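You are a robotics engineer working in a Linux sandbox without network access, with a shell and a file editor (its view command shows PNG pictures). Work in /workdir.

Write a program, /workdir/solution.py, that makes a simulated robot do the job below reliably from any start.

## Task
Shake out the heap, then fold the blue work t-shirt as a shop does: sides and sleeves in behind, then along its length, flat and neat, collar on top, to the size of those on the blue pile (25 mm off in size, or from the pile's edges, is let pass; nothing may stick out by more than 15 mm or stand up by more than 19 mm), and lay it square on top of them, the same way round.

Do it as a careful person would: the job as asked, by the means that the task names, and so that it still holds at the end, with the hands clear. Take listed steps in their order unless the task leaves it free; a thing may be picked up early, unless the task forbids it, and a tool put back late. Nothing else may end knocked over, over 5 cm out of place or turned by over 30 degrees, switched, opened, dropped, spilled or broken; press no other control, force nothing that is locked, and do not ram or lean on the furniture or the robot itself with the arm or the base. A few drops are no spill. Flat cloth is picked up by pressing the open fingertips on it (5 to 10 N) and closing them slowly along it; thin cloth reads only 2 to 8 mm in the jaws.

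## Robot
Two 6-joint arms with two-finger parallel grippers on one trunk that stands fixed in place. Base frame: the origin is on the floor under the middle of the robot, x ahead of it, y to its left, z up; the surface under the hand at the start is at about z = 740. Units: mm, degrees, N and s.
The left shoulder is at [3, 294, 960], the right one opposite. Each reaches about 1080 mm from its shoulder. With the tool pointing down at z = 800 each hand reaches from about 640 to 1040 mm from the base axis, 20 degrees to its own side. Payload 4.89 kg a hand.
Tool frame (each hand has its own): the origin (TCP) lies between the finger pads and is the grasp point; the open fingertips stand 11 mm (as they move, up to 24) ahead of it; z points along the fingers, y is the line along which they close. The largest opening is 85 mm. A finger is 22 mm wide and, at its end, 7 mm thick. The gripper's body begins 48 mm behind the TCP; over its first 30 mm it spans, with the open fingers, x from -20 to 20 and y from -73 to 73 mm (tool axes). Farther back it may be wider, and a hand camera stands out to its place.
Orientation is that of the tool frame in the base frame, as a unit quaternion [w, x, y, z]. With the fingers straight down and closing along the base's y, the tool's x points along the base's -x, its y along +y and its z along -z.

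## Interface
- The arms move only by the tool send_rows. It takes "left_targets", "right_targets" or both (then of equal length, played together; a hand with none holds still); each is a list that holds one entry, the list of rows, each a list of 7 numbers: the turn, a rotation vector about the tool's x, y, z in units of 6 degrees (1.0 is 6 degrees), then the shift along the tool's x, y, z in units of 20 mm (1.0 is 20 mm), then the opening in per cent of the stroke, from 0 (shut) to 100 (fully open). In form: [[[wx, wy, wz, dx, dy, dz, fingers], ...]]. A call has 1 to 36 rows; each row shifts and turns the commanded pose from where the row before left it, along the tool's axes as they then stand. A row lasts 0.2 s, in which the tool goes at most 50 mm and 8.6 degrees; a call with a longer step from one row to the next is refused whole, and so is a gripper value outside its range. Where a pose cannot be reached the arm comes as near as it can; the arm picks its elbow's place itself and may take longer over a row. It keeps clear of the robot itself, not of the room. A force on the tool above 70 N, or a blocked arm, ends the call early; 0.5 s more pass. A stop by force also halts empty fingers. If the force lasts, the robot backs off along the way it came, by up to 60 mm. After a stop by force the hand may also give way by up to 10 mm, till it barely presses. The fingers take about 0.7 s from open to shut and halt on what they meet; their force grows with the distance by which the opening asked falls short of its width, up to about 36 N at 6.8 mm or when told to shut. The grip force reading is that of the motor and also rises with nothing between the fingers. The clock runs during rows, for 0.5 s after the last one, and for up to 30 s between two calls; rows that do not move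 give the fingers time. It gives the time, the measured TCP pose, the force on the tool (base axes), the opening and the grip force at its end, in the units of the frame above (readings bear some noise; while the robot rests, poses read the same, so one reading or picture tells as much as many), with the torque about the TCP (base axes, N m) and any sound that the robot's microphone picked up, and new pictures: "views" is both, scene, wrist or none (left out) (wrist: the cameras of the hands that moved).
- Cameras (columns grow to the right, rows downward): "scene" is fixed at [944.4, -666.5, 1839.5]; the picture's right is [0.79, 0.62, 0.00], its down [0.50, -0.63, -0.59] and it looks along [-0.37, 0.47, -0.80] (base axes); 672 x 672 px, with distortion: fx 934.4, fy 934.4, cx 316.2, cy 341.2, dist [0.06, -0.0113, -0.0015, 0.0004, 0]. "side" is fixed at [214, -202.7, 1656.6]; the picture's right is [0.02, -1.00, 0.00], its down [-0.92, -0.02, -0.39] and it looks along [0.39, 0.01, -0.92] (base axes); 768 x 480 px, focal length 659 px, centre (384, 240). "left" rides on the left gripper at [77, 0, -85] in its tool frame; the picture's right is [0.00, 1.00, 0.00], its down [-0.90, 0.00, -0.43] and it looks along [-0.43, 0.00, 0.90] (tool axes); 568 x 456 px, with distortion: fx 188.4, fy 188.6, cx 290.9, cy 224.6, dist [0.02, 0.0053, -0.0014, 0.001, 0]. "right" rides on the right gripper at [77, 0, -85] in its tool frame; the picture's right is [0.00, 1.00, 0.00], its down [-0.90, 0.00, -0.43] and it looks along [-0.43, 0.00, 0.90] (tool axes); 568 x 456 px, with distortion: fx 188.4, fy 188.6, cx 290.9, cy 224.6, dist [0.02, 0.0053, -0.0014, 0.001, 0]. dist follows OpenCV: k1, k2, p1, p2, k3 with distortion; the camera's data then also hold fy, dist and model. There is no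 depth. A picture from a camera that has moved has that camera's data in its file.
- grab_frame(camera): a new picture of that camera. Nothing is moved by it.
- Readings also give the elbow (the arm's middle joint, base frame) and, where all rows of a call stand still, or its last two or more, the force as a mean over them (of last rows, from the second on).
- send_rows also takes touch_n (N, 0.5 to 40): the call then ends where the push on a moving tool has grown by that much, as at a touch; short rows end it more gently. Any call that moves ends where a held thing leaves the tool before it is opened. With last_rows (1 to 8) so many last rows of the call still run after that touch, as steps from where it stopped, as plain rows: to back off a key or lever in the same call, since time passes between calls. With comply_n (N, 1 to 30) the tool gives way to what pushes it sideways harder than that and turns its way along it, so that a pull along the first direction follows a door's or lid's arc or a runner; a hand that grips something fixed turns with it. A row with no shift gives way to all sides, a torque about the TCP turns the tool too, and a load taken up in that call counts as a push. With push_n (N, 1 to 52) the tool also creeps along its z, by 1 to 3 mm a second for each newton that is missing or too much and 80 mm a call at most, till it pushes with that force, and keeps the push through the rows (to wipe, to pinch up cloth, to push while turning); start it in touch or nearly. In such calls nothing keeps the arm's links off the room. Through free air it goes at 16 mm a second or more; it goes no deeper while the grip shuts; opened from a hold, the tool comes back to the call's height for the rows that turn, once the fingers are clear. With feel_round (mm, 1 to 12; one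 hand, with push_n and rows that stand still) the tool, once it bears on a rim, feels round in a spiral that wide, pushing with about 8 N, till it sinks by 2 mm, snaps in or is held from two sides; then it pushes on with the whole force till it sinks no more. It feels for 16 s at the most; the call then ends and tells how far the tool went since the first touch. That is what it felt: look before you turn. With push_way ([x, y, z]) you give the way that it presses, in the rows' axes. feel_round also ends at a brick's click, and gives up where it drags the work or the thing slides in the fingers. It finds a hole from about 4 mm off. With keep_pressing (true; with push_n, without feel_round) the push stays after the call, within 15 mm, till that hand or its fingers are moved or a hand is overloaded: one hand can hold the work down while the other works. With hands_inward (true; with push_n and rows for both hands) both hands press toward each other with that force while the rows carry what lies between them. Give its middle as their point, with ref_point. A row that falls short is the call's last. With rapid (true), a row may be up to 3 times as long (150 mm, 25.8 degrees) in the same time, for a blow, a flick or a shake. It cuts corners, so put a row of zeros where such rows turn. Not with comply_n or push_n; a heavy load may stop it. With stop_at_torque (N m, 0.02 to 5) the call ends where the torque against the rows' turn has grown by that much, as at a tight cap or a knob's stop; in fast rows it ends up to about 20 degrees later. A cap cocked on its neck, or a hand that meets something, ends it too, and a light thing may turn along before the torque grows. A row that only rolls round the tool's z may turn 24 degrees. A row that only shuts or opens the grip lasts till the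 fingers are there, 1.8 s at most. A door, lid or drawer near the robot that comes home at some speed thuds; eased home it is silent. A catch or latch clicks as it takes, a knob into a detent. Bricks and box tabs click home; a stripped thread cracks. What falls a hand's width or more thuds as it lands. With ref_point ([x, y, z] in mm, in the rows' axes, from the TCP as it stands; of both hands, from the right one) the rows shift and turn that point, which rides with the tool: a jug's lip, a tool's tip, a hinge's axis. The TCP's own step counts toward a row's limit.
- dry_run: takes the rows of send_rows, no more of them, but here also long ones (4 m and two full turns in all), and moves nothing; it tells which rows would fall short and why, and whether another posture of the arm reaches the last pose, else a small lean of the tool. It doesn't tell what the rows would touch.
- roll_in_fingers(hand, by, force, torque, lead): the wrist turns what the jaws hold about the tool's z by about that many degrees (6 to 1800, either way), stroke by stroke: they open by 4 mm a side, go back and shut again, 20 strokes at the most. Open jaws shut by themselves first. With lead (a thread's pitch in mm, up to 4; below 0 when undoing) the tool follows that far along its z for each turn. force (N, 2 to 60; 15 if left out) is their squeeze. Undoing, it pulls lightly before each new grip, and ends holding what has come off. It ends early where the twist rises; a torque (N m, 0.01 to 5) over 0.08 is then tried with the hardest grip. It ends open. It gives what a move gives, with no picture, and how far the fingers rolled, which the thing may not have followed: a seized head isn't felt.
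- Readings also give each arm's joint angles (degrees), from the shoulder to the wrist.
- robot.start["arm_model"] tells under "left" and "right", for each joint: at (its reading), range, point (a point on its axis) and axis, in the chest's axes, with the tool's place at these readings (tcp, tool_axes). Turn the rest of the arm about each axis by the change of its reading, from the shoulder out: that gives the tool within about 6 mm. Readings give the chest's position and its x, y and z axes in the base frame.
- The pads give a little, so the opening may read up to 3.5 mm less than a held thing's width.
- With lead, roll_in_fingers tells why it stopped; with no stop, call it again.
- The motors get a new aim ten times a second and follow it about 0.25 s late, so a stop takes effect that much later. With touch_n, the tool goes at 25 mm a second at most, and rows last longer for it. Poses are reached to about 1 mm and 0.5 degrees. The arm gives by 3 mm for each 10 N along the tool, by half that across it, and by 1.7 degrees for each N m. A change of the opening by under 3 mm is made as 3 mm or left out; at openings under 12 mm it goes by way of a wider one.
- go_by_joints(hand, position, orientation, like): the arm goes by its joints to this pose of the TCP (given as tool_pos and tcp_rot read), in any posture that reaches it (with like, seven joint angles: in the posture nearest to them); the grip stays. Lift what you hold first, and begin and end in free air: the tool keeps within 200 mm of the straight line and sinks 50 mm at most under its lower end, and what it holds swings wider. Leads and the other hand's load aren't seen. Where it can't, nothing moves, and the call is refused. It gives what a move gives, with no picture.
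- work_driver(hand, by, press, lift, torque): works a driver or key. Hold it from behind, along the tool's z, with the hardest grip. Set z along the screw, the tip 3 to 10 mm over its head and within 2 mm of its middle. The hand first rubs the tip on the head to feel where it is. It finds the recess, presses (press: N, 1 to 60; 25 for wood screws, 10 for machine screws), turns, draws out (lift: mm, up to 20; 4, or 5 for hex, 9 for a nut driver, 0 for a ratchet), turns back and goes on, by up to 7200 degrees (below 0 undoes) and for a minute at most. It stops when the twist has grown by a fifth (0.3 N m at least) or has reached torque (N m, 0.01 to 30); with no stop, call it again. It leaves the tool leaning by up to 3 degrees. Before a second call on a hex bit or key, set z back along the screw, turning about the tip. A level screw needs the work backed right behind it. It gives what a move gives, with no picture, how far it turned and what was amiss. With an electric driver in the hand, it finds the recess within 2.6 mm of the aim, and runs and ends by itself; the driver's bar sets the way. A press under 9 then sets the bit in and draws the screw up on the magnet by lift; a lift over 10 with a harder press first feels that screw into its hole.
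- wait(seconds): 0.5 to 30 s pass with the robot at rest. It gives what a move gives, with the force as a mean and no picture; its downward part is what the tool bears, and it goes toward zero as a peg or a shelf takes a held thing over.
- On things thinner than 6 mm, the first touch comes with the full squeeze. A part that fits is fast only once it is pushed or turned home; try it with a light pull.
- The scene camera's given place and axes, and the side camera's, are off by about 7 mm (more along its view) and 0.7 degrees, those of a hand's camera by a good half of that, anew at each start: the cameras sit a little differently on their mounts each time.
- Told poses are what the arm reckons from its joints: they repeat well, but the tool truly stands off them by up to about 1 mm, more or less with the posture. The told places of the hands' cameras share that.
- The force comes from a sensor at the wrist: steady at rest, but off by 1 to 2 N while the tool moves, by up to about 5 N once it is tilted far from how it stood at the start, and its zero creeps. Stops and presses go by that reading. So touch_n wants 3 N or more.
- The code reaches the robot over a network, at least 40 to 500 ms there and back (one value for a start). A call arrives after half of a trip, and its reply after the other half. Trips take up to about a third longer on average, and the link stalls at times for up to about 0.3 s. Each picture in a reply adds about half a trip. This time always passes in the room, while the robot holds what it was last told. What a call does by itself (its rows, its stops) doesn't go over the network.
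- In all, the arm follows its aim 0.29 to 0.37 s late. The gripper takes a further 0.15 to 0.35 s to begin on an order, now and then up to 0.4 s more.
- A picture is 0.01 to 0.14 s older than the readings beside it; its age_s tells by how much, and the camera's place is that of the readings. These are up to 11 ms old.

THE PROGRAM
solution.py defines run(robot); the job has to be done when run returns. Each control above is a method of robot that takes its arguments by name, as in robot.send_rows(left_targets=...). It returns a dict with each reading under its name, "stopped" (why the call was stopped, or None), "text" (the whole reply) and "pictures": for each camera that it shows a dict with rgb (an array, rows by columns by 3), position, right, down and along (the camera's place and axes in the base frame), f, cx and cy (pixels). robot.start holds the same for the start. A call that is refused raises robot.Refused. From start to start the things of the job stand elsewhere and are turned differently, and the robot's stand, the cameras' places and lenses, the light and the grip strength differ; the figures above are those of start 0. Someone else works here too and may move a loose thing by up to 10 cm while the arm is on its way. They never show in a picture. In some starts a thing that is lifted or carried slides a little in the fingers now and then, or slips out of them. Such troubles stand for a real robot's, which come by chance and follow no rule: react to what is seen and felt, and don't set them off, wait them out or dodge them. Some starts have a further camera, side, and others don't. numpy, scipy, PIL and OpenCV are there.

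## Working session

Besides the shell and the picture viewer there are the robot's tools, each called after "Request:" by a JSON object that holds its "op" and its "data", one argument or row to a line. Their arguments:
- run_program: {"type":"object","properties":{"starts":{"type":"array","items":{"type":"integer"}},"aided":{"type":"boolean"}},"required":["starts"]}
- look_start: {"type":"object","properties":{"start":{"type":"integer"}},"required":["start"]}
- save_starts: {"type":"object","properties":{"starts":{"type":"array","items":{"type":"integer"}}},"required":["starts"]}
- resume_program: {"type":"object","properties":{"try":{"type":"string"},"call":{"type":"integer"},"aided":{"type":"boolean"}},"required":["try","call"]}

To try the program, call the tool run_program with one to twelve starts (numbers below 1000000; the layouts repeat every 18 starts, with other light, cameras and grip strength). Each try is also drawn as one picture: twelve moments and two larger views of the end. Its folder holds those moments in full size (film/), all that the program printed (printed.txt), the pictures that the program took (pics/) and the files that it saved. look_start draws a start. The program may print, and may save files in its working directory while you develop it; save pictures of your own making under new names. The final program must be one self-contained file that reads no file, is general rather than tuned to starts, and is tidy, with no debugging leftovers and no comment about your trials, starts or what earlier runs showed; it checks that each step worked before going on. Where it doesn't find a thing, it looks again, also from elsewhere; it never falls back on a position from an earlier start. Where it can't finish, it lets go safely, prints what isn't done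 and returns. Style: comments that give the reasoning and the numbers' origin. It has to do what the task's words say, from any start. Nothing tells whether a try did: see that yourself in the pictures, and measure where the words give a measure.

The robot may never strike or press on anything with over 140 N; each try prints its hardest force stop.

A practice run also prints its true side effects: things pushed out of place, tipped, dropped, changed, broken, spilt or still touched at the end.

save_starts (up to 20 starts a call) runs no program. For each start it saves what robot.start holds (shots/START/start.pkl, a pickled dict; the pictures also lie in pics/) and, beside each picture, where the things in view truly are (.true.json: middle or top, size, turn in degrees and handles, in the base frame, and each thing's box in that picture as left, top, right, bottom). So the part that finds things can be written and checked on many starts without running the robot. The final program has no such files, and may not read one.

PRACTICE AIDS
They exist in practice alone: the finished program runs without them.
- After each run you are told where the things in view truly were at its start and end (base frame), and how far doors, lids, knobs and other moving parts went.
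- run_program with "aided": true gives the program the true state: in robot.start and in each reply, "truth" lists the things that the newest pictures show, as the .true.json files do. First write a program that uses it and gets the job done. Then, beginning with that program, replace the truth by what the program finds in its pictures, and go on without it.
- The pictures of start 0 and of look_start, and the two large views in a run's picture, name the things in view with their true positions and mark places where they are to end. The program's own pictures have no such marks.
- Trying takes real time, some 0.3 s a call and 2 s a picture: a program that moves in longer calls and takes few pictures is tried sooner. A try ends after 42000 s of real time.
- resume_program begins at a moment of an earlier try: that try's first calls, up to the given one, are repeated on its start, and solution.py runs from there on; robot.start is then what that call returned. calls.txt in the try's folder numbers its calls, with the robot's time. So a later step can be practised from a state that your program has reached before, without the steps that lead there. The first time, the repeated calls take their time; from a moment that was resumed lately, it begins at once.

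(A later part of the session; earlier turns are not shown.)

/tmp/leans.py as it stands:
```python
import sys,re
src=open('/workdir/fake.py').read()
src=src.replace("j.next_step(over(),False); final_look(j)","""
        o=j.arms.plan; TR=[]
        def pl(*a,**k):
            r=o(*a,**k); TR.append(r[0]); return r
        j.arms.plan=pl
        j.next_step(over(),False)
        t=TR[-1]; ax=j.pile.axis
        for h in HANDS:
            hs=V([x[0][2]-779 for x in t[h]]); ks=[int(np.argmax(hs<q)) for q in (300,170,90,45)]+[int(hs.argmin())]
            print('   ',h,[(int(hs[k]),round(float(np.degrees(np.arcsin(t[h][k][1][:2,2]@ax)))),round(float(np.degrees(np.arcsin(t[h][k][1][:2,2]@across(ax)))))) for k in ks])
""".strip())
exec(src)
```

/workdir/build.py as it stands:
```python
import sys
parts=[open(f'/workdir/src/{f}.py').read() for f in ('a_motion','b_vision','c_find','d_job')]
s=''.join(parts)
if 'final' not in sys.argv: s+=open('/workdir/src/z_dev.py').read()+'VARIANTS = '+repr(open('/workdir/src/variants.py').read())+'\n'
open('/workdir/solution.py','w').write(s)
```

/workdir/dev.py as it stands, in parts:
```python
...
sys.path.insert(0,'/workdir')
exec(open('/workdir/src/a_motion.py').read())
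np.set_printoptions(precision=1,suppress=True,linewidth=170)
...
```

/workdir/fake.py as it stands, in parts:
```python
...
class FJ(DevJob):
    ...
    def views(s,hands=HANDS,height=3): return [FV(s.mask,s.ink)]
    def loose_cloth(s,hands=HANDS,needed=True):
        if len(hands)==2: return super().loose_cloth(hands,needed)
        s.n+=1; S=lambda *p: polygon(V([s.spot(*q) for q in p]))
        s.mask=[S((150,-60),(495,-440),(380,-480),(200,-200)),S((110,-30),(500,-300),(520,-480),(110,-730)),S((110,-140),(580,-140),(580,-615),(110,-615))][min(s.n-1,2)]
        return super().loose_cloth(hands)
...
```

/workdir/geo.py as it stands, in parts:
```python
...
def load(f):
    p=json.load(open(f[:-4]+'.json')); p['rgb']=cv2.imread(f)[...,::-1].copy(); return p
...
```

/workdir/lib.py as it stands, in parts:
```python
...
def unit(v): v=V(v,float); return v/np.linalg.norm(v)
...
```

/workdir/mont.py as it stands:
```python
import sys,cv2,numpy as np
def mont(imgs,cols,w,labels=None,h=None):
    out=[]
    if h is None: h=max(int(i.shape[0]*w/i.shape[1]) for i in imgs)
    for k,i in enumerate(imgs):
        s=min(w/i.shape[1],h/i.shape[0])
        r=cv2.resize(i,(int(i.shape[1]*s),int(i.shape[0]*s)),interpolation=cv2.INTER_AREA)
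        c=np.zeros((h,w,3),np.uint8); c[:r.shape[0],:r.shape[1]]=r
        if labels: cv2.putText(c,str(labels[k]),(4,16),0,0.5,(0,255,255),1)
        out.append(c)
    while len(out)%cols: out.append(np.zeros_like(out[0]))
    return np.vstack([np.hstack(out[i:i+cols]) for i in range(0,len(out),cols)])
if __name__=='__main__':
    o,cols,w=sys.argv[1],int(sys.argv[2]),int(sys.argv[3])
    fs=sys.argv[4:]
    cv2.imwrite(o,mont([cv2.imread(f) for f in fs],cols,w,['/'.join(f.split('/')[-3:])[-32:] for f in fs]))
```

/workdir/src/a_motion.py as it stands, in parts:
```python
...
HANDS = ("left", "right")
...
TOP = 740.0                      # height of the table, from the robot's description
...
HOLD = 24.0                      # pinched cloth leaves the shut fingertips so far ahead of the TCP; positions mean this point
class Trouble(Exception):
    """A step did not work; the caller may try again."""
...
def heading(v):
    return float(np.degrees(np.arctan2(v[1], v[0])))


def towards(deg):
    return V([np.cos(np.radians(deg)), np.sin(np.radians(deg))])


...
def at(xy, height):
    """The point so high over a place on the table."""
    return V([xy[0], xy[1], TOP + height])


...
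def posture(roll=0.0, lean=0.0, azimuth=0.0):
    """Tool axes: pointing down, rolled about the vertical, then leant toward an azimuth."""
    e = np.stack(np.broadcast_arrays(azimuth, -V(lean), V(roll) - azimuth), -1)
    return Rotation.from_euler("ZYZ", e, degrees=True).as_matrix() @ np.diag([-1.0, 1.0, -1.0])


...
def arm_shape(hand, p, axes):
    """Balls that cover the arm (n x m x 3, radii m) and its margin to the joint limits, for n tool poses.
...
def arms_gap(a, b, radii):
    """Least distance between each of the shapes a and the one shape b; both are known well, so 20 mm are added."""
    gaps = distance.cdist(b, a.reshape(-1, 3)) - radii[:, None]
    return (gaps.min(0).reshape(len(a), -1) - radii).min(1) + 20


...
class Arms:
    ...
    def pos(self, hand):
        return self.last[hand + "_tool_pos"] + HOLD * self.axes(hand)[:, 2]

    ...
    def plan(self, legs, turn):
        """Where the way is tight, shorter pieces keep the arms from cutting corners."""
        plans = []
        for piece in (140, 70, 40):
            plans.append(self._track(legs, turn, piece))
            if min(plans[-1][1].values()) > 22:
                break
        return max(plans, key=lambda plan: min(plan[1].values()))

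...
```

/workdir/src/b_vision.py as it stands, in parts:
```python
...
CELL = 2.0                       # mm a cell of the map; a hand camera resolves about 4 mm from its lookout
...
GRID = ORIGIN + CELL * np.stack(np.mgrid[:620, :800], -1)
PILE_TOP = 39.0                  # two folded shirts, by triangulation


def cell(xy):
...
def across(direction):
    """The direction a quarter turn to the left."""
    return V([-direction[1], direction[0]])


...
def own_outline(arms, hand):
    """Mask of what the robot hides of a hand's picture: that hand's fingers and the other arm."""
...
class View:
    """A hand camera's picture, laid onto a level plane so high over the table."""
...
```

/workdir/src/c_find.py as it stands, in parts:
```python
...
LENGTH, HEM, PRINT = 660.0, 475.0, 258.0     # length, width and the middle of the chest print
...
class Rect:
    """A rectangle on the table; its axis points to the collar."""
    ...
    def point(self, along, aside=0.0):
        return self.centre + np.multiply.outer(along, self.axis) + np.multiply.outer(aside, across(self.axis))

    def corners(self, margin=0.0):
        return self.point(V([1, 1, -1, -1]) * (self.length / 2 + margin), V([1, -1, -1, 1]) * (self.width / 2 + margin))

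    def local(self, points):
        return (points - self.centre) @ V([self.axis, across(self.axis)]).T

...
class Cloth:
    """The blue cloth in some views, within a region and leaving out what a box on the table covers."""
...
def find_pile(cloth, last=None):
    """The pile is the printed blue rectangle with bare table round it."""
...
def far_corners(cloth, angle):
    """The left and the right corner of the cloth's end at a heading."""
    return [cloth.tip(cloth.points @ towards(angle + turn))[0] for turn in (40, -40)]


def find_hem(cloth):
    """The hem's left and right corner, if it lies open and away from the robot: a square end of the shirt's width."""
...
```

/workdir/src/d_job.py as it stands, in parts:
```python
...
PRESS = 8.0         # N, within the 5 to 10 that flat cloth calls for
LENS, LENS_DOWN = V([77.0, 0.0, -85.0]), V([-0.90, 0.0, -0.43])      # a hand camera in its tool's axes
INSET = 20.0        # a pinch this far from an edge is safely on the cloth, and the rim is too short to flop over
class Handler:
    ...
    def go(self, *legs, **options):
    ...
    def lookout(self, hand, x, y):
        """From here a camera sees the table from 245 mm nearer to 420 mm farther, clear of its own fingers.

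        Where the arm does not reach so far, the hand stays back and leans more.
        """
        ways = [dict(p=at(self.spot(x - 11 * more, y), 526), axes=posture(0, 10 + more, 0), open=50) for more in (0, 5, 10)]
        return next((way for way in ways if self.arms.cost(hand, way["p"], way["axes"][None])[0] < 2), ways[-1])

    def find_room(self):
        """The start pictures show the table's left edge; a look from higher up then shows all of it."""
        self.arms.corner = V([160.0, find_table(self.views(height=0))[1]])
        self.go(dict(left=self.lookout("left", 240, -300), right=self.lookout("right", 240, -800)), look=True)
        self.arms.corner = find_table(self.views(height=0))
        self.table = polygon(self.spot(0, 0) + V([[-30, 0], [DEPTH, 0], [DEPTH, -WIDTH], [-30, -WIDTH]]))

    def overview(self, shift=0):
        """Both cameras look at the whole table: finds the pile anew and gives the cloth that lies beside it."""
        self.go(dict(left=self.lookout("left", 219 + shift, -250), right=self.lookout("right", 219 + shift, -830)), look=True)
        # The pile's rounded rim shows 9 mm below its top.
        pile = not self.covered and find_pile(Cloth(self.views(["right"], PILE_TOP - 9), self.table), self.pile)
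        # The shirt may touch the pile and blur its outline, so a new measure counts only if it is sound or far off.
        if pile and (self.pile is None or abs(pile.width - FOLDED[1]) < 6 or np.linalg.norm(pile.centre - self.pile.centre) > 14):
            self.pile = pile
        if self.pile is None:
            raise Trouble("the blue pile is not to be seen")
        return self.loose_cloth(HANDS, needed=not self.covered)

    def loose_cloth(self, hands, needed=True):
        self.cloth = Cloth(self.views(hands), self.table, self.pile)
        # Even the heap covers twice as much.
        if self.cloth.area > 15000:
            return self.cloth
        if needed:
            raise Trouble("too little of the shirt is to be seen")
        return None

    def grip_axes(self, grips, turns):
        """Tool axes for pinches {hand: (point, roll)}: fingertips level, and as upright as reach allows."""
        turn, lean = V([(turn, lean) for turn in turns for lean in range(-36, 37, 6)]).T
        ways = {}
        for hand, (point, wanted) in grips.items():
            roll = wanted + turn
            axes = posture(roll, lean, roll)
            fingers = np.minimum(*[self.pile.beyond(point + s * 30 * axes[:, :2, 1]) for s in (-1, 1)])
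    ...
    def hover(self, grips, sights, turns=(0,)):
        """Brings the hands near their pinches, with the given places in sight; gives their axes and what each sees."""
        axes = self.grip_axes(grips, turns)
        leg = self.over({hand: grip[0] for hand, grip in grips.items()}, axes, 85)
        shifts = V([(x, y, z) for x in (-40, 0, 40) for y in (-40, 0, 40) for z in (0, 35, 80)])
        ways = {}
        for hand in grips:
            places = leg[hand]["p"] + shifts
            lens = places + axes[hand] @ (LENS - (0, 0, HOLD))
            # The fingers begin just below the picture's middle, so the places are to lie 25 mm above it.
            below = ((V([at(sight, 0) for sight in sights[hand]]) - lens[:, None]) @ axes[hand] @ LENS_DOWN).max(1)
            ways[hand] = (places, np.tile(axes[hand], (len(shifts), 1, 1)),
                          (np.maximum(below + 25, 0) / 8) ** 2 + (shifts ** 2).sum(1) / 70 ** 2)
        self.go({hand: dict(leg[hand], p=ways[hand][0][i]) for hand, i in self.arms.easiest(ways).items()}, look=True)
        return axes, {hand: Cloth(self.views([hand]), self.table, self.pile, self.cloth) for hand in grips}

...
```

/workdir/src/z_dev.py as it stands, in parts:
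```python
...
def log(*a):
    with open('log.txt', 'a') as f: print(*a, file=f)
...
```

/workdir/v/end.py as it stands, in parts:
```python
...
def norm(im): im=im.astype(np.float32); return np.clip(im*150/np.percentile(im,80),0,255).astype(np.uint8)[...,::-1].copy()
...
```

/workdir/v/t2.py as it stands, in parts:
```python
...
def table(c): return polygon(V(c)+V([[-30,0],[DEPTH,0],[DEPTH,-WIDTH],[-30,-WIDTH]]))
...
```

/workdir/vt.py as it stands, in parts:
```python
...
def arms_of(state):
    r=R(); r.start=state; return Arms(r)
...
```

```bash
cd /workdir && python - <<'E'
import re,glob,numpy as np
V=np.array
num=lambda t: V([float(x) for x in re.findall(r'-?\d+\.?\d*',t)])
for f in sorted(glob.glob('runs/03[5-9]_start*/log.txt')):
    t=open(f).read()
    if '===== fold_sides' not in t: continue
    u=t[t.index('===== fold_sides'):]; u=u[u.index('PINCH'):]
    T=[np.vstack([num(a).reshape(4,3),num(b)]) for a,b in re.findall(r'truth (\[\[.*\]\]) neck (\[[^\]]*\])',u)]
    Lp=[num(m) for m in re.findall(r'left \[([^\]]*)\] err',u)]; Rp=[num(m) for m in re.findall(r'right \[([^\]]*)\] err',u)]
    rows=re.findall(r'-- rows (\d+)',u); tops=re.findall(r'top (\d+)',u)
    c=re.search(r'corner \[([^\]]*)\]',t)[1]
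    o=V([*Lp[3][:2],0]); e=V([*Lp[4][:2],0])
    print(f[5:17].strip('/'),'X0',c[:3],'rows',rows[1],'hang x',int(o[0]),'span',int(Lp[3][1]-Rp[3][1]),'hb',(T[3][1]-o).astype(int),'Sa',(T[3][2]-o).astype(int),'| end hb',(T[4][1]-e).astype(int)[:2],'Sa',(T[4][2]-e).astype(int),'Sb',(T[4][3]-e).astype(int),'neck',(T[4][4]-e).astype(int)[:2],'top',tops[5])
E
```

```text
035_start54 X0 276 rows 38 hang x 116 span 610 hb [   7 -617  158] Sa [  5 -95  49] | end hb [ 175 -618] Sa [  60 -113    1] Sb [175 -95  10] neck [112  40] top 120
035_start55 X0 370 rows 38 hang x 115 span 616 hb [  11 -608  174] Sa [  0 -95  55] | end hb [ 200 -619] Sa [ 66 -98   1] Sb [128 -94  11] neck [121  39] top 28
035_start56 X0 182 rows 41 hang x 123 span 612 hb [  29 -617  164] Sa [ 39 -95  48] | end hb [ 181 -619] Sa [105 -97   1] Sb [128 -96  11] neck [129  42] top 29
035_start57 X0 324 rows 38 hang x 126 span 619 hb [  18 -629  161] Sa [  11 -106   41] | end hb [ 203 -624] Sa [  80 -110    1] Sb [119 -97   6] neck [124  35] top 35
035_start58 X0 266 rows 38 hang x 119 span 615 hb [  -2 -616  160] Sa [  2 -99  43] | end hb [ 170 -626] Sa [  66 -117    1] Sb [ 169 -108    6] neck [122  36] top 26
035_start59 X0 274 rows 38 hang x 119 span 627 hb [  13 -623  166] Sa [  15 -106   54] | end hb [ 194 -623] Sa [  74 -108    8] Sb [157 -95   7] neck [120  34] top 30
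035_start60 X0 372 rows 38 hang x 127 span 622 hb [   3 -630  173] Sa [  12 -117   34] | end hb [ 216 -633] Sa [  86 -116    1] Sb [161 -90  11] neck [138  33] top 25
035_start62 X0 318 rows 38 hang x 128 span 612 hb [  13 -625  173] Sa [  13 -115   42] | end hb [ 204 -623] Sa [  92 -120    3] Sb [165 -87   5] neck [122  38] top 27
035_start63 X0 272 rows 38 hang x 118 span 621 hb [  11 -633  163] Sa [   5 -118   36] | end hb [ 190 -627] Sa [  70 -116    1] Sb [176 -90   9] neck [135  34] top 26
035_start65 X0 222 rows 39 hang x 121 span 623 hb [  12 -640  162] Sa [   9 -119   43] | end hb [ 182 -636] Sa [  82 -126    4] Sb [ 164 -107    5] neck [126  24] top 29
035_start68 X0 228 rows 41 hang x 125 span 632 hb [  19 -631  170] Sa [  13 -115   48] | end hb [ 177 -629] Sa [  85 -121    1] Sb [183 -90   9] neck [121  29] top 36
035_start71 X0 370 rows 38 hang x 126 span 626 hb [  14 -622  160] Sa [ 10 -93  51] | end hb [ 182 -621] Sa [ 83 -96   1] Sb [157 -98  13] neck [111  38] top 29
038_start61 X0 274 rows 38 hang x 104 span 618 hb [  -2 -613  177] Sa [  25 -104   53] | end hb [ 171 -617] Sa [  85 -115    1] Sb [169 -87  13] neck [108  34] top 29
038_start72 X0 268 rows 38 hang x 107 span 622 hb [   9 -630  170] Sa [  28 -116   62] | end hb [ 164 -619] Sa [  87 -116    6] Sb [ 176 -101   11] neck [109  30] top 46
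038_start73 X0 362 rows 38 hang x 105 span 631 hb [  17 -634  180] Sa [   1 -110   58] | end hb [ 184 -630] Sa [  52 -110    1] Sb [ 198 -109    9] neck [103  25] top 23
038_start74 X0 182 rows 44 hang x 107 span 631 hb [  13 -628  172] Sa [  40 -105   66] | end hb [ 168 -628] Sa [  78 -109    1] Sb [ 187 -107   12] neck [101  26] top 29
038_start75 X0 326 rows 38 hang x 107 span 625 hb [  12 -634  185] Sa [   9 -119   51] | end hb [ 179 -626] Sa [  67 -126    1] Sb [185 -88   6] neck [121  35] top 23
038_start77 X0 276 rows 38 hang x 107 span 623 hb [  15 -626  174] Sa [  1 -97  64] | end hb [ 181 -621] Sa [ 57 -99   1] Sb [190 -98  10] neck [100  35] top 32
038_start83 X0 220 rows 39 hang x 105 span 616 hb [  23 -622  179] Sa [   2 -111   69] | end hb [ 170 -615] Sa [  68 -113    5] Sb [ 177 -100    6] neck [102  33] top 27
038_start84 X0 224 rows 39 hang x 107 span 610 hb [  13 -618  167] Sa [ -4 -85  48] | end hb [ 187 -624] Sa [  57 -101    1] Sb [172 -89   5] neck [108  37] top 31
038_start85 X0 324 rows 38 hang x 107 span 617 hb [  10 -626  172] Sa [  15 -104   53] | end hb [ 179 -624] Sa [  67 -108    1] Sb [194 -97   6] neck [108  33] top 24
038_start86 X0 230 rows 41 hang x 107 span 615 hb [ -30 -624  170] Sa [  26 -111   55] | end hb [ 185 -629] Sa [  60 -119    7] Sb [168 -94   5] neck [119  33] top 34
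038_start87 X0 274 rows 39 hang x 105 span 637 hb [  13 -635  177] Sa [  14 -116   51] | end hb [ 179 -630] Sa [  68 -114    1] Sb [ 201 -100   10] neck [111  28] top 36
038_start88 X0 224 rows 41 hang x 108 span 618 hb [   8 -623  178] Sa [  23 -108   59] | end hb [ 173 -624] Sa [  75 -110    6] Sb [179 -88   5] neck [109  32] top 29
039_start100 X0 318 rows 39 hang x 84 span 633 hb [  15 -639  181] Sa [   3 -119   68] | end hb [ 161 -639] Sa [  40 -115    1] Sb [ 200 -111    7] neck [99 24] top 25
039_start105 X0 264 rows 56 hang x 88 span 630 hb [   5 -627  181] Sa [  14 -106   68] | end hb [ 167 -627] Sa [ 53 -98   1] Sb [ 197 -107    8] neck [91 26] top 49
039_start107 X0 370 rows 39 hang x 88 span 632 hb [  10 -639  200] Sa [  31 -118   69] | end hb [ 170 -640] Sa [  65 -114    1] Sb [204 -92  13] neck [98 25] top 40
039_start73 X0 362 rows 39 hang x 86 span 639 hb [  20 -641  178] Sa [  -1 -120   72] | end hb [ 176 -638] Sa [  38 -107    1] Sb [ 178 -116    4] neck [99 21] top 26
039_start83 X0 220 rows 41 hang x 84 span 618 hb [  20 -619  189] Sa [ 20 -99  82] | end hb [ 149 -625] Sa [  51 -106    7] Sb [ 160 -106    4] neck [88 30] top 24
039_start84 X0 224 rows 41 hang x 83 span 636 hb [  29 -636  168] Sa [   7 -106   50] | end hb [ 145 -635] Sa [  40 -116    1] Sb [ 172 -106   11] neck [111  20] top 28
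039_start92 X0 186 rows 44 hang x 87 span 617 hb [   3 -627  174] Sa [  14 -110   55] | end hb [ 166 -621] Sa [  35 -105    1] Sb [167 -79   5] neck [111  33] top 26
039_start93 X0 328 rows 38 hang x 85 span 643 hb [   9 -622  186] Sa [  11 -110   67] | end hb [ 162 -632] Sa [  48 -128    4] Sb [ 157 -113    5] neck [97 27] top 24
039_start94 X0 274 rows 57 hang x 84 span 631 hb [ -20 -545  177] Sa [  39 -105   64] | end hb [ 103 -559] Sa [  67 -106    1] Sb [178 -85  16] neck [104  39] top 40
039_start96 X0 366 rows 39 hang x 87 span 613 hb [  14 -613  163] Sa [ 17 -88  58] | end hb [ 160 -610] Sa [  49 -100    1] Sb [179 -94   7] neck [113  41] top 31
039_start97 X0 272 rows 39 hang x 89 span 613 hb [  -1 -616  194] Sa [  13 -113   59] | end hb [ 162 -618] Sa [  58 -122    5] Sb [182 -95  21] neck [111  36] top 34
039_start99 X0 274 rows 42 hang x 85 span 626 hb [  30 -629  181] Sa [   5 -104   67] | end hb [ 165 -628] Sa [  50 -107    1] Sb [177 -98   5] neck [100  30] top 25
```

```bash
cd /workdir && cat > v/hemset.py <<'E'
import sys,os,re; sys.path.insert(0,'/workdir')
from vt import *
from v.t2 import table,PIL
out=[]
for f in sorted(glob.glob('/workdir/runs/0[23]*_start*/state*_loose.pkl')+glob.glob('/workdir/runs/0[23]*_start*/state*_over.pkl')):
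    try: last,corner,pile=pickle.load(open(f,'rb'))
    except Exception: continue
    o=[o for o in last.get('truth') or [] if o['name']=='blue work t-shirt']
    if not o or not 0.25<o[0]['lies_open']<0.95: continue
    A=arms_of(last); p=Rect(**pile); loose='loose' in f
    if loose and A.pos('left')[2]>TOP+200: continue
    c=Cloth([View(last['pictures'][h],own_outline(A,h),3) for h in (['right'] if loose else HANDS)],table(corner),p)
    if not 60000<c.area<266000: continue
    c.cover=c.cover.astype(np.float32); del c.points
    out.append((f[14:-4],c,V(o[0]['own_corners'])[:2,:2],corner))
pickle.dump(out,open('/tmp/hemset.pkl','wb')); print(len(out))
E
time python v/hemset.py; ls -la /tmp/hemset.pkl
```

```text
377
-rw-r--r-- 1 agent agent 1683110452 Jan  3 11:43 /tmp/hemset.pkl
real	0m36.274s
user	0m30.169s
sys	0m7.836s
```

```bash
cd /workdir && cat > v/hemtune.py <<'E'
import sys,os,re; sys.path.insert(0,'/workdir')
from vt import *
S=pickle.load(open('/tmp/hemset.pkl','rb'))
def feats(cloth):
    ends=far_corners(cloth,0)
    ends=far_corners(cloth,np.clip(heading(ends[0]-ends[1])-90,-25,25))
    width=np.linalg.norm(ends[0]-ends[1]); ahead=-across(unit(ends[0]-ends[1]))
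    hem=Rect(np.mean(ends,0),ahead,0,width)
    along,aside=hem.local(cloth.points).T
    W=[np.ptp(aside[abs(along+d)<10]) if (abs(along+d)<10).any() else 0 for d in (60,130,200,260)]
    N=[(abs(along+d)<10).sum()*4/20 for d in (30,130,200,260)]
    return ends,width,heading(ahead),along.max(),V(W),V(N)
G=[]
for n,c,h,corner in S:
    c.points=GRID[c.mask]
    ends,w,a,bul,W,N=feats(c)
    d=min(max(np.linalg.norm(V(ends)-hh,axis=1)) for hh in (h,h[::-1]))
    old=find_hem(c) is not None
    if d<60 and old: G.append([w,a,bul,*W,*N,c.area/1000]); continue
    if d<60 or old or (370<w<530 and abs(a)<30 and bul<60 and W[2]>300): print(n,'TRUE' if d<60 else 'no',round(d),'old',old,'w',round(w),'a',round(a),'bulge',round(bul),W.round(),N.round(),round(c.area/1000))
print(len(G)); print(np.percentile(G,[0,5,50,95,100],axis=0).round())
E
python v/hemtune.py
```

```text
023_start0/state03_loose no 464 old False w 459 a 20 bulge 47 [526. 555. 525. 347.] [492. 542. 501. 324.] 160
023_start1/state03_loose no 281 old False w 458 a 6 bulge 59 [526. 572. 631. 464.] [490. 559. 623. 393.] 167
023_start3/state03_over no 216 old False w 478 a 14 bulge 38 [472. 417. 330.  58.] [482. 411. 139.  56.] 90
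023_start3/state04_over no 216 old False w 478 a 14 bulge 40 [471. 417. 324.  58.] [480. 408. 133.  55.] 90
023_start3/state05_over no 216 old False w 480 a 14 bulge 38 [471. 417. 326.  58.] [482. 410. 137.  56.] 90
023_start3/state06_over no 216 old False w 478 a 14 bulge 39 [471. 417. 309.  58.] [482. 408. 128.  56.] 90
023_start3/state07_over no 216 old False w 480 a 14 bulge 40 [471. 414. 308.  57.] [482. 407. 128.  56.] 90
023_start3/state08_over no 216 old False w 480 a 14 bulge 40 [471. 416. 326.  57.] [482. 410. 133.  55.] 90
023_start3/state09_over no 216 old False w 478 a 14 bulge 38 [471. 417. 324.  58.] [482. 411. 137.  56.] 90
023_start3/state10_over no 216 old False w 480 a 14 bulge 39 [471. 417. 309.  57.] [482. 410. 132.  55.] 90
023_start3/state11_over no 216 old False w 480 a 14 bulge 40 [471. 416. 309.  57.] [482. 409. 131.  55.] 90
023_start3/state12_over no 216 old False w 480 a 14 bulge 37 [471. 417. 324.  58.] [482. 410. 135.  56.] 90
023_start3/state13_over no 216 old False w 480 a 14 bulge 40 [471. 417. 326.  58.] [483. 410. 133.  56.] 90
023_start4/state07_loose no 430 old False w 475 a 9 bulge 33 [498. 523. 512. 150.] [485. 518. 466. 104.] 123
024_start18/state03_loose no 393 old False w 430 a 15 bulge 40 [493. 534. 538. 329.] [461. 525. 515. 297.] 146
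024_start24/state03_loose no 430 old False w 473 a 15 bulge 56 [534. 575. 579. 410.] [499. 570. 570. 378.] 169
024_start26/state03_loose no 499 old False w 468 a 21 bulge 57 [529. 567. 566. 448.] [496. 562. 549. 428.] 189
024_start34/state03_loose no 508 old False w 475 a 17 bulge 53 [528. 576. 574. 427.] [503. 567. 554. 401.] 177
024_start34/state10_loose no 487 old False w 528 a 15 bulge 43 [571. 611. 527. 304.] [550. 608. 499. 271.] 148
024_start35/state03_loose no 484 old False w 473 a 20 bulge 57 [532. 561. 568. 422.] [496. 552. 561. 397.] 176
027_start28/state03_loose no 351 old False w 473 a 12 bulge 52 [483. 540. 579. 374.] [448. 529. 567. 338.] 158
027_start31/state03_loose no 384 old False w 451 a 13 bulge 50 [477. 520. 554. 341.] [447. 512. 538. 309.] 150
027_start36/state03_loose no 371 old False w 422 a 14 bulge 29 [479. 524. 523. 286.] [446. 513. 490. 257.] 134
027_start48/state03_loose no 315 old False w 469 a 7 bulge 57 [511. 510. 616. 566.] [489. 503. 603. 506.] 171
027_start48/state07_over no 459 old False w 479 a -13 bulge 43 [475. 460. 454. 422.] [489. 461. 312. 155.] 118
027_start48/state09_loose no 471 old False w 448 a -29 bulge 53 [493. 513. 468. 374.] [469. 498. 450. 357.] 171
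027_start48/state10_over no 468 old False w 447 a -29 bulge 53 [479. 500. 533. 466.] [464. 485. 528. 421.] 193
027_start48/state13_loose no 456 old False w 471 a 21 bulge 42 [560. 602. 627. 601.] [514. 600. 625. 578.] 216
030_start40/state03_loose no 353 old False w 475 a 8 bulge 53 [512. 516. 593. 502.] [491. 507. 588. 460.] 168
030_start52/state03_loose no 414 old False w 463 a 16 bulge 49 [531. 577. 571. 419.] [494. 534. 545. 384.] 172
035_start55/state03_loose no 320 old False w 468 a 7 bulge 55 [521. 520. 603. 494.] [495. 513. 594. 448.] 168
035_start56/state03_loose no 367 old False w 474 a 7 bulge 55 [518. 512. 569. 538.] [495. 505. 564. 492.] 169
035_start57/state03_loose no 408 old False w 470 a 16 bulge 55 [529. 560. 564. 407.] [494. 554. 553. 375.] 168
035_start62/state03_loose no 402 old False w 471 a 17 bulge 49 [527. 573. 551. 400.] [494. 567. 517. 368.] 170
035_start71/state03_loose no 297 old False w 440 a 14 bulge 39 [498. 535. 484. 252.] [466. 528. 453. 222.] 133
038_start61/state05_loose no 471 old False w 468 a 19 bulge 59 [527. 569. 574. 460.] [495. 564. 561. 434.] 187
038_start72/state03_loose no 432 old False w 478 a 21 bulge 60 [543. 578. 434. 251.] [512. 568. 409. 227.] 149
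038_start75/state03_loose no 457 old False w 472 a 20 bulge 58 [529. 570. 577. 441.] [493. 563. 555. 416.] 182
038_start83/state14_loose no 506 old False w 467 a 20 bulge 54 [528. 580. 623. 546.] [495. 574. 620. 524.] 205
038_start83/state15_over no 502 old False w 458 a 19 bulge 55 [523. 580. 624. 633.] [486. 570. 622. 628.] 226
038_start85/state03_loose no 447 old False w 474 a 17 bulge 56 [539. 563. 595. 445.] [502. 553. 588. 417.] 179
038_start87/state03_loose no 469 old False w 473 a 22 bulge 58 [528. 579. 547. 397.] [487. 570. 526. 373.] 174
038_start88/state03_loose no 434 old False w 467 a 15 bulge 47 [532. 580. 575. 460.] [496. 573. 571. 423.] 180
039_start73/state03_loose no 312 old False w 468 a 8 bulge 47 [527. 537. 621. 515.] [498. 526. 614. 465.] 170
039_start93/state12_over no 532 old False w 528 a -10 bulge 5 [572. 594. 615. 622.] [357. 593. 614. 621.] 246
039_start93/state18_loose no 488 old False w 480 a 30 bulge 55 [535. 441. 344. 257.] [523. 426. 327. 242.] 136
039_start93/state19_loose no 91 old False w 487 a 3 bulge 25 [494. 492. 486. 482.] [495. 487. 482. 480.] 210
039_start93/state22_loose no 544 old True w 415 a -28 bulge 48 [453. 482. 482. 433.] [437. 475. 477. 415.] 180
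039_start93/state23_over no 546 old True w 412 a -28 bulge 48 [453. 477. 485. 486.] [435. 472. 478. 467.] 205
039_start93/state34_loose no 340 old False w 422 a -8 bulge 56 [469. 474. 541. 330.] [441. 469. 534. 242.] 133
039_start94/state11_loose no 80 old False w 444 a 3 bulge 35 [471. 461. 447. 469.] [468. 458. 443. 465.] 196
039_start94/state14_loose no 439 old False w 429 a -8 bulge 9 [481. 522. 545. 335.] [261. 517. 545. 254.] 117
039_start94/state23_loose no 473 old False w 463 a -3 bulge 5 [484. 498. 504. 539.] [332. 499. 505. 537.] 145
039_start94/state27_loose no 467 old False w 470 a 6 bulge 11 [518. 553. 573. 495.] [259. 548. 570. 424.] 133
039_start94/state28_loose no 465 old False w 459 a 3 bulge 8 [495. 527. 555. 568.] [234. 524. 552. 568.] 159
039_start97/state05_loose no 416 old False w 462 a 18 bulge 42 [527. 568. 571. 445.] [493. 550. 554. 415.] 179
039_start99/state17_loose no 499 old False w 445 a -4 bulge 6 [489. 527. 552. 355.] [342. 524. 551. 187.] 124
039_start99/state18_loose no 487 old False w 479 a 3 bulge 7 [500. 541. 573. 601.] [271. 532. 571. 598.] 177
039_start99/state29_loose no 504 old False w 474 a 21 bulge 57 [531. 559. 569. 442.] [500. 548. 561. 422.] 184
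039_start99/state30_over no 506 old False w 468 a 22 bulge 53 [526. 548. 584. 579.] [497. 537. 577. 574.] 207
039_start99/state32_loose no 468 old False w 468 a 21 bulge 49 [534. 561. 487. 331.] [494. 536. 469. 307.] 157
150
[[424.  -8.   2. 388. 368. 376. 382. 388. 369. 369. 368. 170.]
 [433.  -5.   4. 407. 406. 406. 407. 410. 394. 400. 403. 185.]
 [448.  -2.   9. 460. 458. 459. 462. 458. 456. 459. 460. 214.]
 [460.   1.  15. 474. 475. 474. 475. 473. 475. 475. 475. 249.]
 [468.   5.  30. 484. 483. 482. 479. 486. 484. 483. 480. 257.]]
```

```bash
cd /workdir && cat > ed.py <<'E'
def sub(f,a,b,n=1):
    s=open(f).read(); assert s.count(a)>=1,(f,a); assert n==0 or s.count(a)==n,(f,a,s.count(a)); open(f,'w').write(s.replace(a,b))
def between(f,a,b,new):
    s=open(f).read(); i=s.index(a); j=s.index(b,i); open(f,'w').write(s[:i]+new+s[j:])
A='/workdir/src/a_motion.py'; B='/workdir/src/b_vision.py'; C='/workdir/src/c_find.py'; D='/workdir/src/d_job.py'; Z='/workdir/src/z_dev.py'
E
python - <<'E'
from ed import *
between(C,'def find_hem(cloth):','def find_flat','''def find_hem(cloth):
    """The hem's left and right corner, if it lies open and away from the robot: a square end of the shirt's width."""
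    ends = far_corners(cloth, 0)
    hem = Rect(np.mean(ends, 0), -across(ends[0] - ends[1]), 0, np.linalg.norm(ends[0] - ends[1]))
    along = hem.local(cloth.points)[:, 0]
    straight = abs(hem.width - HEM + 20) < 55 and abs(heading(hem.axis)) < 20 and along.max() < 40
    # The body is as wide as its hem up to the sleeves; the pile may hide 110 mm of that.
    widths = V([(abs(along + depth) < 10).sum() * CELL ** 2 / 20 for depth in (30, 130, 200, 260)])
    return ends if straight and np.ptp(widths) < 55 and HEM - 115 < widths.mean() < HEM + 30 else None


''')
E
python - <<'E'
import sys; sys.path.insert(0,'/workdir')
from vt import *
S=pickle.load(open('/tmp/hemset.pkl','rb')); ok=0; P=[]
for n,c,h,corner in S:
    c.points=GRID[c.mask]; ends=far_corners(c,0)
    d=min(max(np.linalg.norm(V(ends)-hh,axis=1)) for hh in (h,h[::-1])); f=find_hem(c) is not None
    if f!=(d<60): print(n,round(d),f)
    if f:
        hem=Rect(np.mean(ends,0),-across(ends[0]-ends[1]),0,0); along=hem.local(c.points)[:,0]
        P.append([d,np.ptp([(abs(along+x)<10).sum()/5 for x in (30,130,200,260)])])
print(len(P),np.percentile(P,[50,95,99,100],axis=0).round())
E
rm /tmp/hemset.pkl
```

```text
024_start18/state04_loose 13 False
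024_start18/state05_over 20 False
024_start27/state04_loose 11 False
024_start27/state05_over 17 False
039_start93/state19_loose 91 True
039_start94/state11_loose 80 True
039_start99/state34_over 9 False
147 [[12. 11.]
 [23. 48.]
 [65. 53.]
 [91. 55.]]
```

```bash
cd /workdir && python - <<'E'
from ed import *
sub(C,'return ends if straight and np.ptp(widths) < 55 and HEM - 115 < widths.mean() < HEM + 30 else None','return ends if straight and HEM - 125 < widths.min() and widths.max() < HEM + 28 else None')
sub(C,'the pile may hide 110 mm','the pile may hide 125 mm')
E
python v/hemset.py; python - <<'E'
import sys; sys.path.insert(0,'/workdir')
from vt import *
S=pickle.load(open('/tmp/hemset.pkl','rb')); ok=0
for n,c,h,corner in S:
    c.points=GRID[c.mask]; ends=far_corners(c,0)
    d=min(max(np.linalg.norm(V(ends)-hh,axis=1)) for hh in (h,h[::-1])); f=find_hem(c) is not None; ok+=f
    if f!=(d<60): print(n,round(d),f)
print(ok)
E
rm /tmp/hemset.pkl; grep -n "def spread" -A48 src/d_job.py; grep -B3 -A12 "flaws" runs/039_start96/log.txt | head -0; grep -E "OVERVIEW" runs/039_start96/log.txt | cut -c1-110
```

```text
377
039_start93/state19_loose 91 True
039_start94/state11_loose 80 True
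152
220:    def spread(self, cloth):
221-        """Finds the two sleeves, shakes the shirt out by them and lays it down with the hem away from the robot.
222-
223-        Hanging from a sleeve, the lowest part is the other sleeve or the far corner of the hem. Held by that as
224-        well and laid down, either the hem lies open or the other sleeve sticks out ahead, near the right hand.
225-        """
226-        self.pinch_tips(dict(left=self.first_grip(cloth)))
227-        anchor = self.spot(150, -60)
228-        self.go(dict(left=dict(p=at(self.arms.pos("left"), 130)), right=self.lookout("right", 219, -900)),
229-                dict(left=dict(p=at(self.spot(400, -540), 766), roll=0)), dict(left={}, rows=2),
230-                dict(left=dict(p=at(self.spot(360, -480), 666))),
231-                dict(left=dict(p=at(anchor, 306)), right=self.lookout("right", 300, -600)), look=True)
232-        self.tried, self.covered = [], False
233-        cloth = self.loose_cloth(["right"])
234-        end = cloth.tip(cloth.points @ unit(self.spot(400, -540) - anchor))
235-        for _ in range(3):
236-            self.pinch_tips(dict(right=end))
237-            self.shake_and_lay()
238-            cloth = self.loose_cloth(["right"])
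239-            end = cloth.tip(cloth.points @ towards(-20))
240-            if find_hem(cloth):
241-                return self.release(["left"])
242-            # The sleeves' ends are 700 mm apart. With less, or with the end near the left hand, that hand has no sleeve.
243-            sleeve = self.span > 600 and self.arms.pos("left")[1] - end[0][1] > self.span / 2
244-            # If the print shows now, the shirt would come to lie on its face.
245-            printed = cloth.print_centre(cloth.mask) is not None
246-            if printed or not sleeve:
247-                break
248-        # The sleeve to begin with anew is the end that lies ahead, or else the one that hangs lowest from this grip.
249-        self.best_end = -20
250-        return self.put_down(["left"]) if printed and not sleeve else self.release(["left"])
251-
252-    def shake_and_lay(self):
253-        middle, high = self.spot(310, -500), 616
254-        # The pinches are at least as far apart along the cloth as they are now.
255-        self.span, self.twist = self.grip_line()[2] - 20, dict(left=-90, right=-90)
256-        self.go(dict(right=dict(p=at(self.arms.pos("right"), 80))), self.line(middle, high))
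257-        self.stretch(770)
258-        self.span -= 30
259-        strokes = [self.line(middle + (35 * s, 0), high + 40 * s, step=130) for s in (1, -1, 1, -1)]
260-        self.go(self.line(middle, high), *[leg for stroke in strokes for leg in (stroke, dict(rows=1))],
261-                self.line(middle, high), rapid=True)
262-        self.span += 24
263-        y = -self.span / 2
264-        self.go(*[self.line(self.spot(x, y - aside), height) for x, aside, height in ((590, 190, 556), (320, 145, 276), (85, 100, 40))])
265-        self.release(["right"], then=dict(right=self.lookout("right", 340, -520)), look=True)
266-
267-    def flat_place(self):
268-        """Where the neck is to lie and the heading of the hem from it, so that both hands reach the hem."""
OVERVIEW 1 corner [366. 546.] pile [ 607.9 -307.6] -5.5 349 278 area 31612.0 hem None
OVERVIEW 2 corner [366. 546.] pile [ 606.6 -308.1] -5.4 348 278 area 31044.0 hem None
OVERVIEW 5 corner [366. 546.] pile [ 604.3 -313.5] -6.0 349 267 area 216268.0 hem [array([886., 270.]), array(
OVERVIEW 6 corner [366. 546.] pile [ 604.3 -313.5] -6.0 349 267 area 313960.0 hem [array([1064.,  316.]), arra
OVERVIEW 7 corner [366. 546.] pile [ 604.3 -313.5] -6.0 349 267 area 159260.0 hem None ('strip', array([ 173.3
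OVERVIEW nothing loose 0.0
```

```bash
cd /workdir && cat leans.py | head -20; python - <<'E'
import sys; sys.path.insert(0,'/workdir')
from vt import *
from v.t2 import TAB,PIL
for i in range(18):
    p=Rect(V(PIL[i][:2])+V([-13,-5]),towards(PIL[i][2]+90),343,273); a=heading(p.axis); out=[]
    for lean in (12,24,36,48,60):
        sh={h:arm_shape(h,at(p.point(-146-16*np.sin(np.radians(lean)),5+s*76),66),posture(a-90,lean,a)[None]) for h,s in zip(HANDS,(1,-1))}
        r=sh['left'][1]
        out.append(f"{sh['left'][2][0]:4.0f}{sh['right'][2][0]:4.0f}{arms_gap(sh['left'][0],sh['right'][0][0],r)[0]:4.0f} x{(sh['right'][0][0][14:,0]-r[14:]).min():4.0f}")
    print(f'{i:2d}',p.centre.round(),' |'.join(out))
E
for s in 73 83 84 92 93 94 96 97 99 100 105 107; do echo -n "$s "; awk '/===== fold_length/{p=1} /===== flaws/{exit} p' runs/039_start$s/log.txt | grep -e "-- rows" | tail -2 | head -1; done
```

```text
import sys,pickle,os,copy
os.makedirs('/tmp/fk_start0',exist_ok=True); os.chdir('/tmp/fk_start0')
exec(open('/workdir/solution.py').read())
from v.t2 import TAB,PIL
LINES=[]
exec(os.environ.get('VAR',''))
def log(*a): LINES.append(' '.join(map(str,a)))
def snap(*a,**k): pass
DevJob.keep=lambda *a: None
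class F:
    Refused=KeyError
    def __init__(s,i):
        s.start=pickle.load(open(f'/workdir/shots/{i}/start.pkl','rb')); s.st=dict(s.start); s.st.update(stopped=None,text='',clock=0.)
    def send_rows(s,**k):
        st=dict(s.st)
        for h in HANDS:
            if h+'_targets' not in k: continue
            rows=k[h+'_targets'][0]; assert len(rows)<=36
            if 'touch_n' in k: rows=rows[:max(1,len(rows)//2)]
            p=V(st[h+'_tool_pos'],float); R=Rotation.from_quat(np.roll(st[h+'_tcp_rot'],-1))
 0 [ 524. -455.]  186  16  24 x  90 | 154 -13 -11 x  34 | 121 -38 -68 x  -1 |  87 -70 -69 x  31 |  55 -98 -63 x  12
 1 [ 606. -314.]  189  47  24 x 215 | 159  19  24 x 159 | 128  -6  24 x 109 |  96 -79  24 x  65 |  66-204  -1 x  27
 2 [ 396. -308.]  184 -60  18 x -38 | 150-105  -2 x -87 | 115-132 -25 x -77 |  79-128  -6 x -86 |  42-108   6 x -99
 3 [ 542. -359.]  185  20  24 x 129 | 152 -11  24 x  66 | 118 -51 -14 x   9 |  83 -69 -39 x  -7 |  49-103 -34 x -36
 4 [ 483. -380.]  184  -3  24 x  56 | 150 -33 -33 x  -1 | 115 -83 -38 x  -7 |  79-124 -55 x -32 |  44-153 -44 x -33
 5 [ 517. -501.]   71  31  -9 x  89 |  99   7 -53 x  39 | 113 -14 -66 x   5 |  77 -27 -95 x  -9 |  42 -31 -45 x -18
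 6 [ 616. -308.]  191  52  24 x 229 | 163  24  24 x 175 | 134   1  24 x 130 | 104 -50  24 x  93 |  76-162  24 x  65
 7 [ 528. -554.]   40  30  21 x  88 |  96   2 -20 x  38 | 128 -26 -50 x   4 |  97 -51 -57 x  -1 |  68 -56 -28 x  22
 8 [ 577. -354.]  182  46  24 x 183 | 147  19  19 x 121 | 110  -7 -22 x  66 |  74 -32 -78 x  24 |  37-157 -73 x   2
 9 [ 510. -354.]  184   8  24 x  94 | 150 -22   6 x  31 | 114 -54 -30 x -11 |  78 -97 -32 x -24 |  43-129 -47 x -44
10 [ 565. -335.]  183  37  24 x 170 | 148   8  24 x 107 | 112 -21 -24 x  49 |  76-126 -60 x   5 |  39 -55 -81 x  -0
11 [ 426. -498.]  126   2 -82 x  13 | 146 -11 -85 x  -7 | 111 -34 -34 x  -1 |  74 -42 -17 x  -1 |  38 -41   2 x -22
12 [ 433. -577.]  -46  30 -82 x  24 | -31  17 -72 x -11 | -23   9 -57 x -35 | -22   7 -51 x -56 | -27  11 -25 x -81
13 [ 564. -329.]  184  33  24 x 167 | 150   4  24 x 104 | 114 -27 -12 x  45 |  78 -51 -41 x  -2 |  42 -70 -13 x  -1
14 [ 455. -314.]  187 -13  24 x  41 | 155 -55  24 x -30 | 121 -95   8 x -73 |  87-118 -19 x -65 |  53-122 -18 x -47
15 [ 503. -376.]  188  -0  24 x  77 | 158 -30  24 x  15 | 126 -72  -3 x -30 |  93-114   3 x -76 |  62-144 -15 x -96
16 [ 452. -515.]   62  17 -79 x  35 |  78   0 -72 x   0 |  88  -9-101 x -17 |  73 -13 -58 x -29 |  37 -13 -23 x -49
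17 [ 614. -263.]  194  56  24 x 240 | 170  32  24 x 192 | 145  13  24 x 154 | 118  -7  24 x 126 |  94 -96  24 x 111
73   -- rows 35 {'room': 33, 'limits': 54, 'arms': 43} lean {'left': 68, 'right': 12} cpu 0.8
83   -- rows 34 {'room': 58, 'limits': 43, 'arms': 28} lean {'left': 60, 'right': 36} cpu 0.7
84   -- rows 37 {'room': 96, 'limits': 26, 'arms': 28} lean {'left': 72, 'right': 24} cpu 1.8
92   -- rows 35 {'room': 41, 'limits': 44, 'arms': 43} lean {'left': 32, 'right': 24} cpu 0.7
93   -- rows 35 {'room': 42, 'limits': 57, 'arms': 33} lean {'left': 60, 'right': 12} cpu 0.7
94   -- rows 34 {'room': 93, 'limits': 77, 'arms': 33} lean {'left': 60, 'right': 24} cpu 0.8
96   -- rows 35 {'room': 31, 'limits': 75, 'arms': 42} lean {'left': 60, 'right': 12} cpu 0.7
97   -- rows 37 {'room': 73, 'limits': 25, 'arms': 46} lean {'left': 72, 'right': 0} cpu 1.7
99   -- rows 35 {'room': 86, 'limits': 67, 'arms': 42} lean {'left': 48, 'right': 12} cpu 0.8
100   -- rows 35 {'room': 56, 'limits': 89, 'arms': 45} lean {'left': 48, 'right': 12} cpu 0.9
105   -- rows 35 {'room': 52, 'limits': 49, 'arms': 38} lean {'left': 56, 'right': 12} cpu 0.8
107   -- rows 35 {'room': 45, 'limits': 64, 'arms': 55} lean {'left': 48, 'right': 0} cpu 0.7
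```

```bash
cd /workdir && python - <<'E'
from ed import *
sub(A,'''            if min(plans[-1][1].values()) > 22:
                break''','''            # The robot stops its arms at a gap of about 12 mm.
            if plans[-1][1]["arms"] > 22 and min(plans[-1][1].values()) > 12:
                break''')
between(D,'    def overview(self, shift=0):','    def loose_cloth','''    def overview(self, shift=0):
        """Both cameras look at the whole table: checks the pile's place and gives the cloth that lies beside it."""
        lookouts = dict(left=self.lookout("left", 219 + shift, -250), right=self.lookout("right", 219 + shift, -830))
        self.go(lookouts, look=True)
        pile = not self.covered and find_pile(Cloth(self.views(["right"], PILE_RIM), self.table), self.pile)
        # From here the pile's corners are seen to 20 mm, even where the shirt touches it.
        if pile and (self.pile is None or np.linalg.norm(pile.corners() - self.pile.corners(), axis=1).max() > 24):
            self.pile = self.measure(pile)
            self.go(lookouts, look=True)
        if self.pile is None:
            raise Trouble("the blue pile is not to be seen")
        return self.loose_cloth(HANDS, needed=not self.covered)

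    def look_down(self, pile, height):
        """Two looks from straight above; with half a turn between them, the camera's errors cancel in the mean."""
        for roll in (90, -90):
            axes = posture(heading(pile.axis) + roll)
            self.go(dict(right=dict(p=at(pile.centre, 420) - axes @ LENS, axes=axes, open=85)), look=True)
            yield Cloth(self.views(["right"], height), self.table)

    def measure(self, pile):
        rects = [find_pile(cloth, pile) for cloth in self.look_down(pile, PILE_RIM)]
        if not all(rects):
            return pile
        a, b = rects
        return Rect((a.centre + b.centre) / 2, a.axis + b.axis, (a.length + b.length) / 2, (a.width + b.width) / 2)

''')
sub(D,"LENS, LENS_DOWN = V([77.0, 0.0, -85.0]), V([-0.90, 0.0, -0.43])      # a hand camera in its tool's axes","LENS, LENS_DOWN = V([77.0, 0.0, -85.0 - HOLD]), V([-0.90, 0.0, -0.43])      # a hand camera in its tool's axes")
sub(D,"axes[hand] @ (LENS - (0, 0, HOLD))","axes[hand] @ LENS")
sub(B,"# two folded shirts, by triangulation\n","# two folded shirts, by triangulation\nPILE_RIM = PILE_TOP - 9          # their rounded rim makes the outline\n")
E
cat > src/variants.py <<'E'
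def experiment(job):
    job.find_room(); got = []; fp = globals()['find_pile']
    def spy(*a): got.append(fp(*a)); return got[-1]
    globals()['find_pile'] = spy
    job.overview()
    o = max((o for o in job.robot.start['truth'] if 'folded' in o['name']), key=lambda o: o['centre'][2])
    pickle.dump(([vars(r) if r else None for r in got], vars(job.pile), o), open('cal.pkl', 'wb'))
E
python build.py; python - <<'E'
import pickle
print([o for o in pickle.load(open('/workdir/runs/039_start96/state01_over.pkl','rb'))[0]['truth'] if 'folded' in o['name']])
E
```

```text
[]
```

```bash
cd /workdir && sed -i '/o = max((o for/d; s/vars(job.pile), o)/vars(job.pile))/' src/variants.py && python build.py && cat v/t2.py | head -12; cat shots/6/pics/*scene*.true.json | python -c "
import json,sys
for o in json.load(sys.stdin):
    if 'folded' in o['name']: print(o)"
```

```text
from vt import *
import time
TAB={0:(274,338),1:(372,543),2:(188,550),3:(324,496),4:(268,443),5:(274,345),6:(373,540),7:(276,347),8:(320,545),9:(274,442),10:(326,493),11:(222,391),12:(228,295),13:(322,502),14:(222,491),15:(274,436),16:(230,390),17:(373,545)}
PIL={0:(537,-450,-95),1:(619,-309,-92),2:(409,-303,-94),3:(555,-354,-89),4:(496,-375,-90),5:(530,-496,-88),6:(629,-303,-95),7:(541,-549,-102),8:(590,-349,-77),9:(523,-349,-87),10:(578,-330,-80),11:(439,-493,-89),12:(446,-572,-87),13:(577,-324,-83),14:(468,-309,-96),15:(516,-371,-98),16:(465,-510,-86),17:(627,-258,-99)}
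def table(c): return polygon(V(c)+V([[-30,0],[DEPTH,0],[DEPTH,-WIDTH],[-30,-WIDTH]]))
def margin(c,tip):
    depth = ndimage.distance_transform_edt(c.any & morph(c.mask, cv2.MORPH_DILATE, 50)); b=(ndimage.distance_transform_edt(depth < 0.6 * depth.max()) * CELL)[c.mask]
    return round(b.max()),round(b[np.linalg.norm(c.points-tip,axis=1)>70].max())
if __name__=='__main__':
  ims=[]
  for i in range(18):
    A=survey(i,'b'); t=time.time()
Traceback (most recent call last):
  File "<string>", line 4, in <module>
    if 'folded' in o['name']: print(o)
                   ~^^^^^^^^
TypeError: string indices must be integers, not 'str'
```

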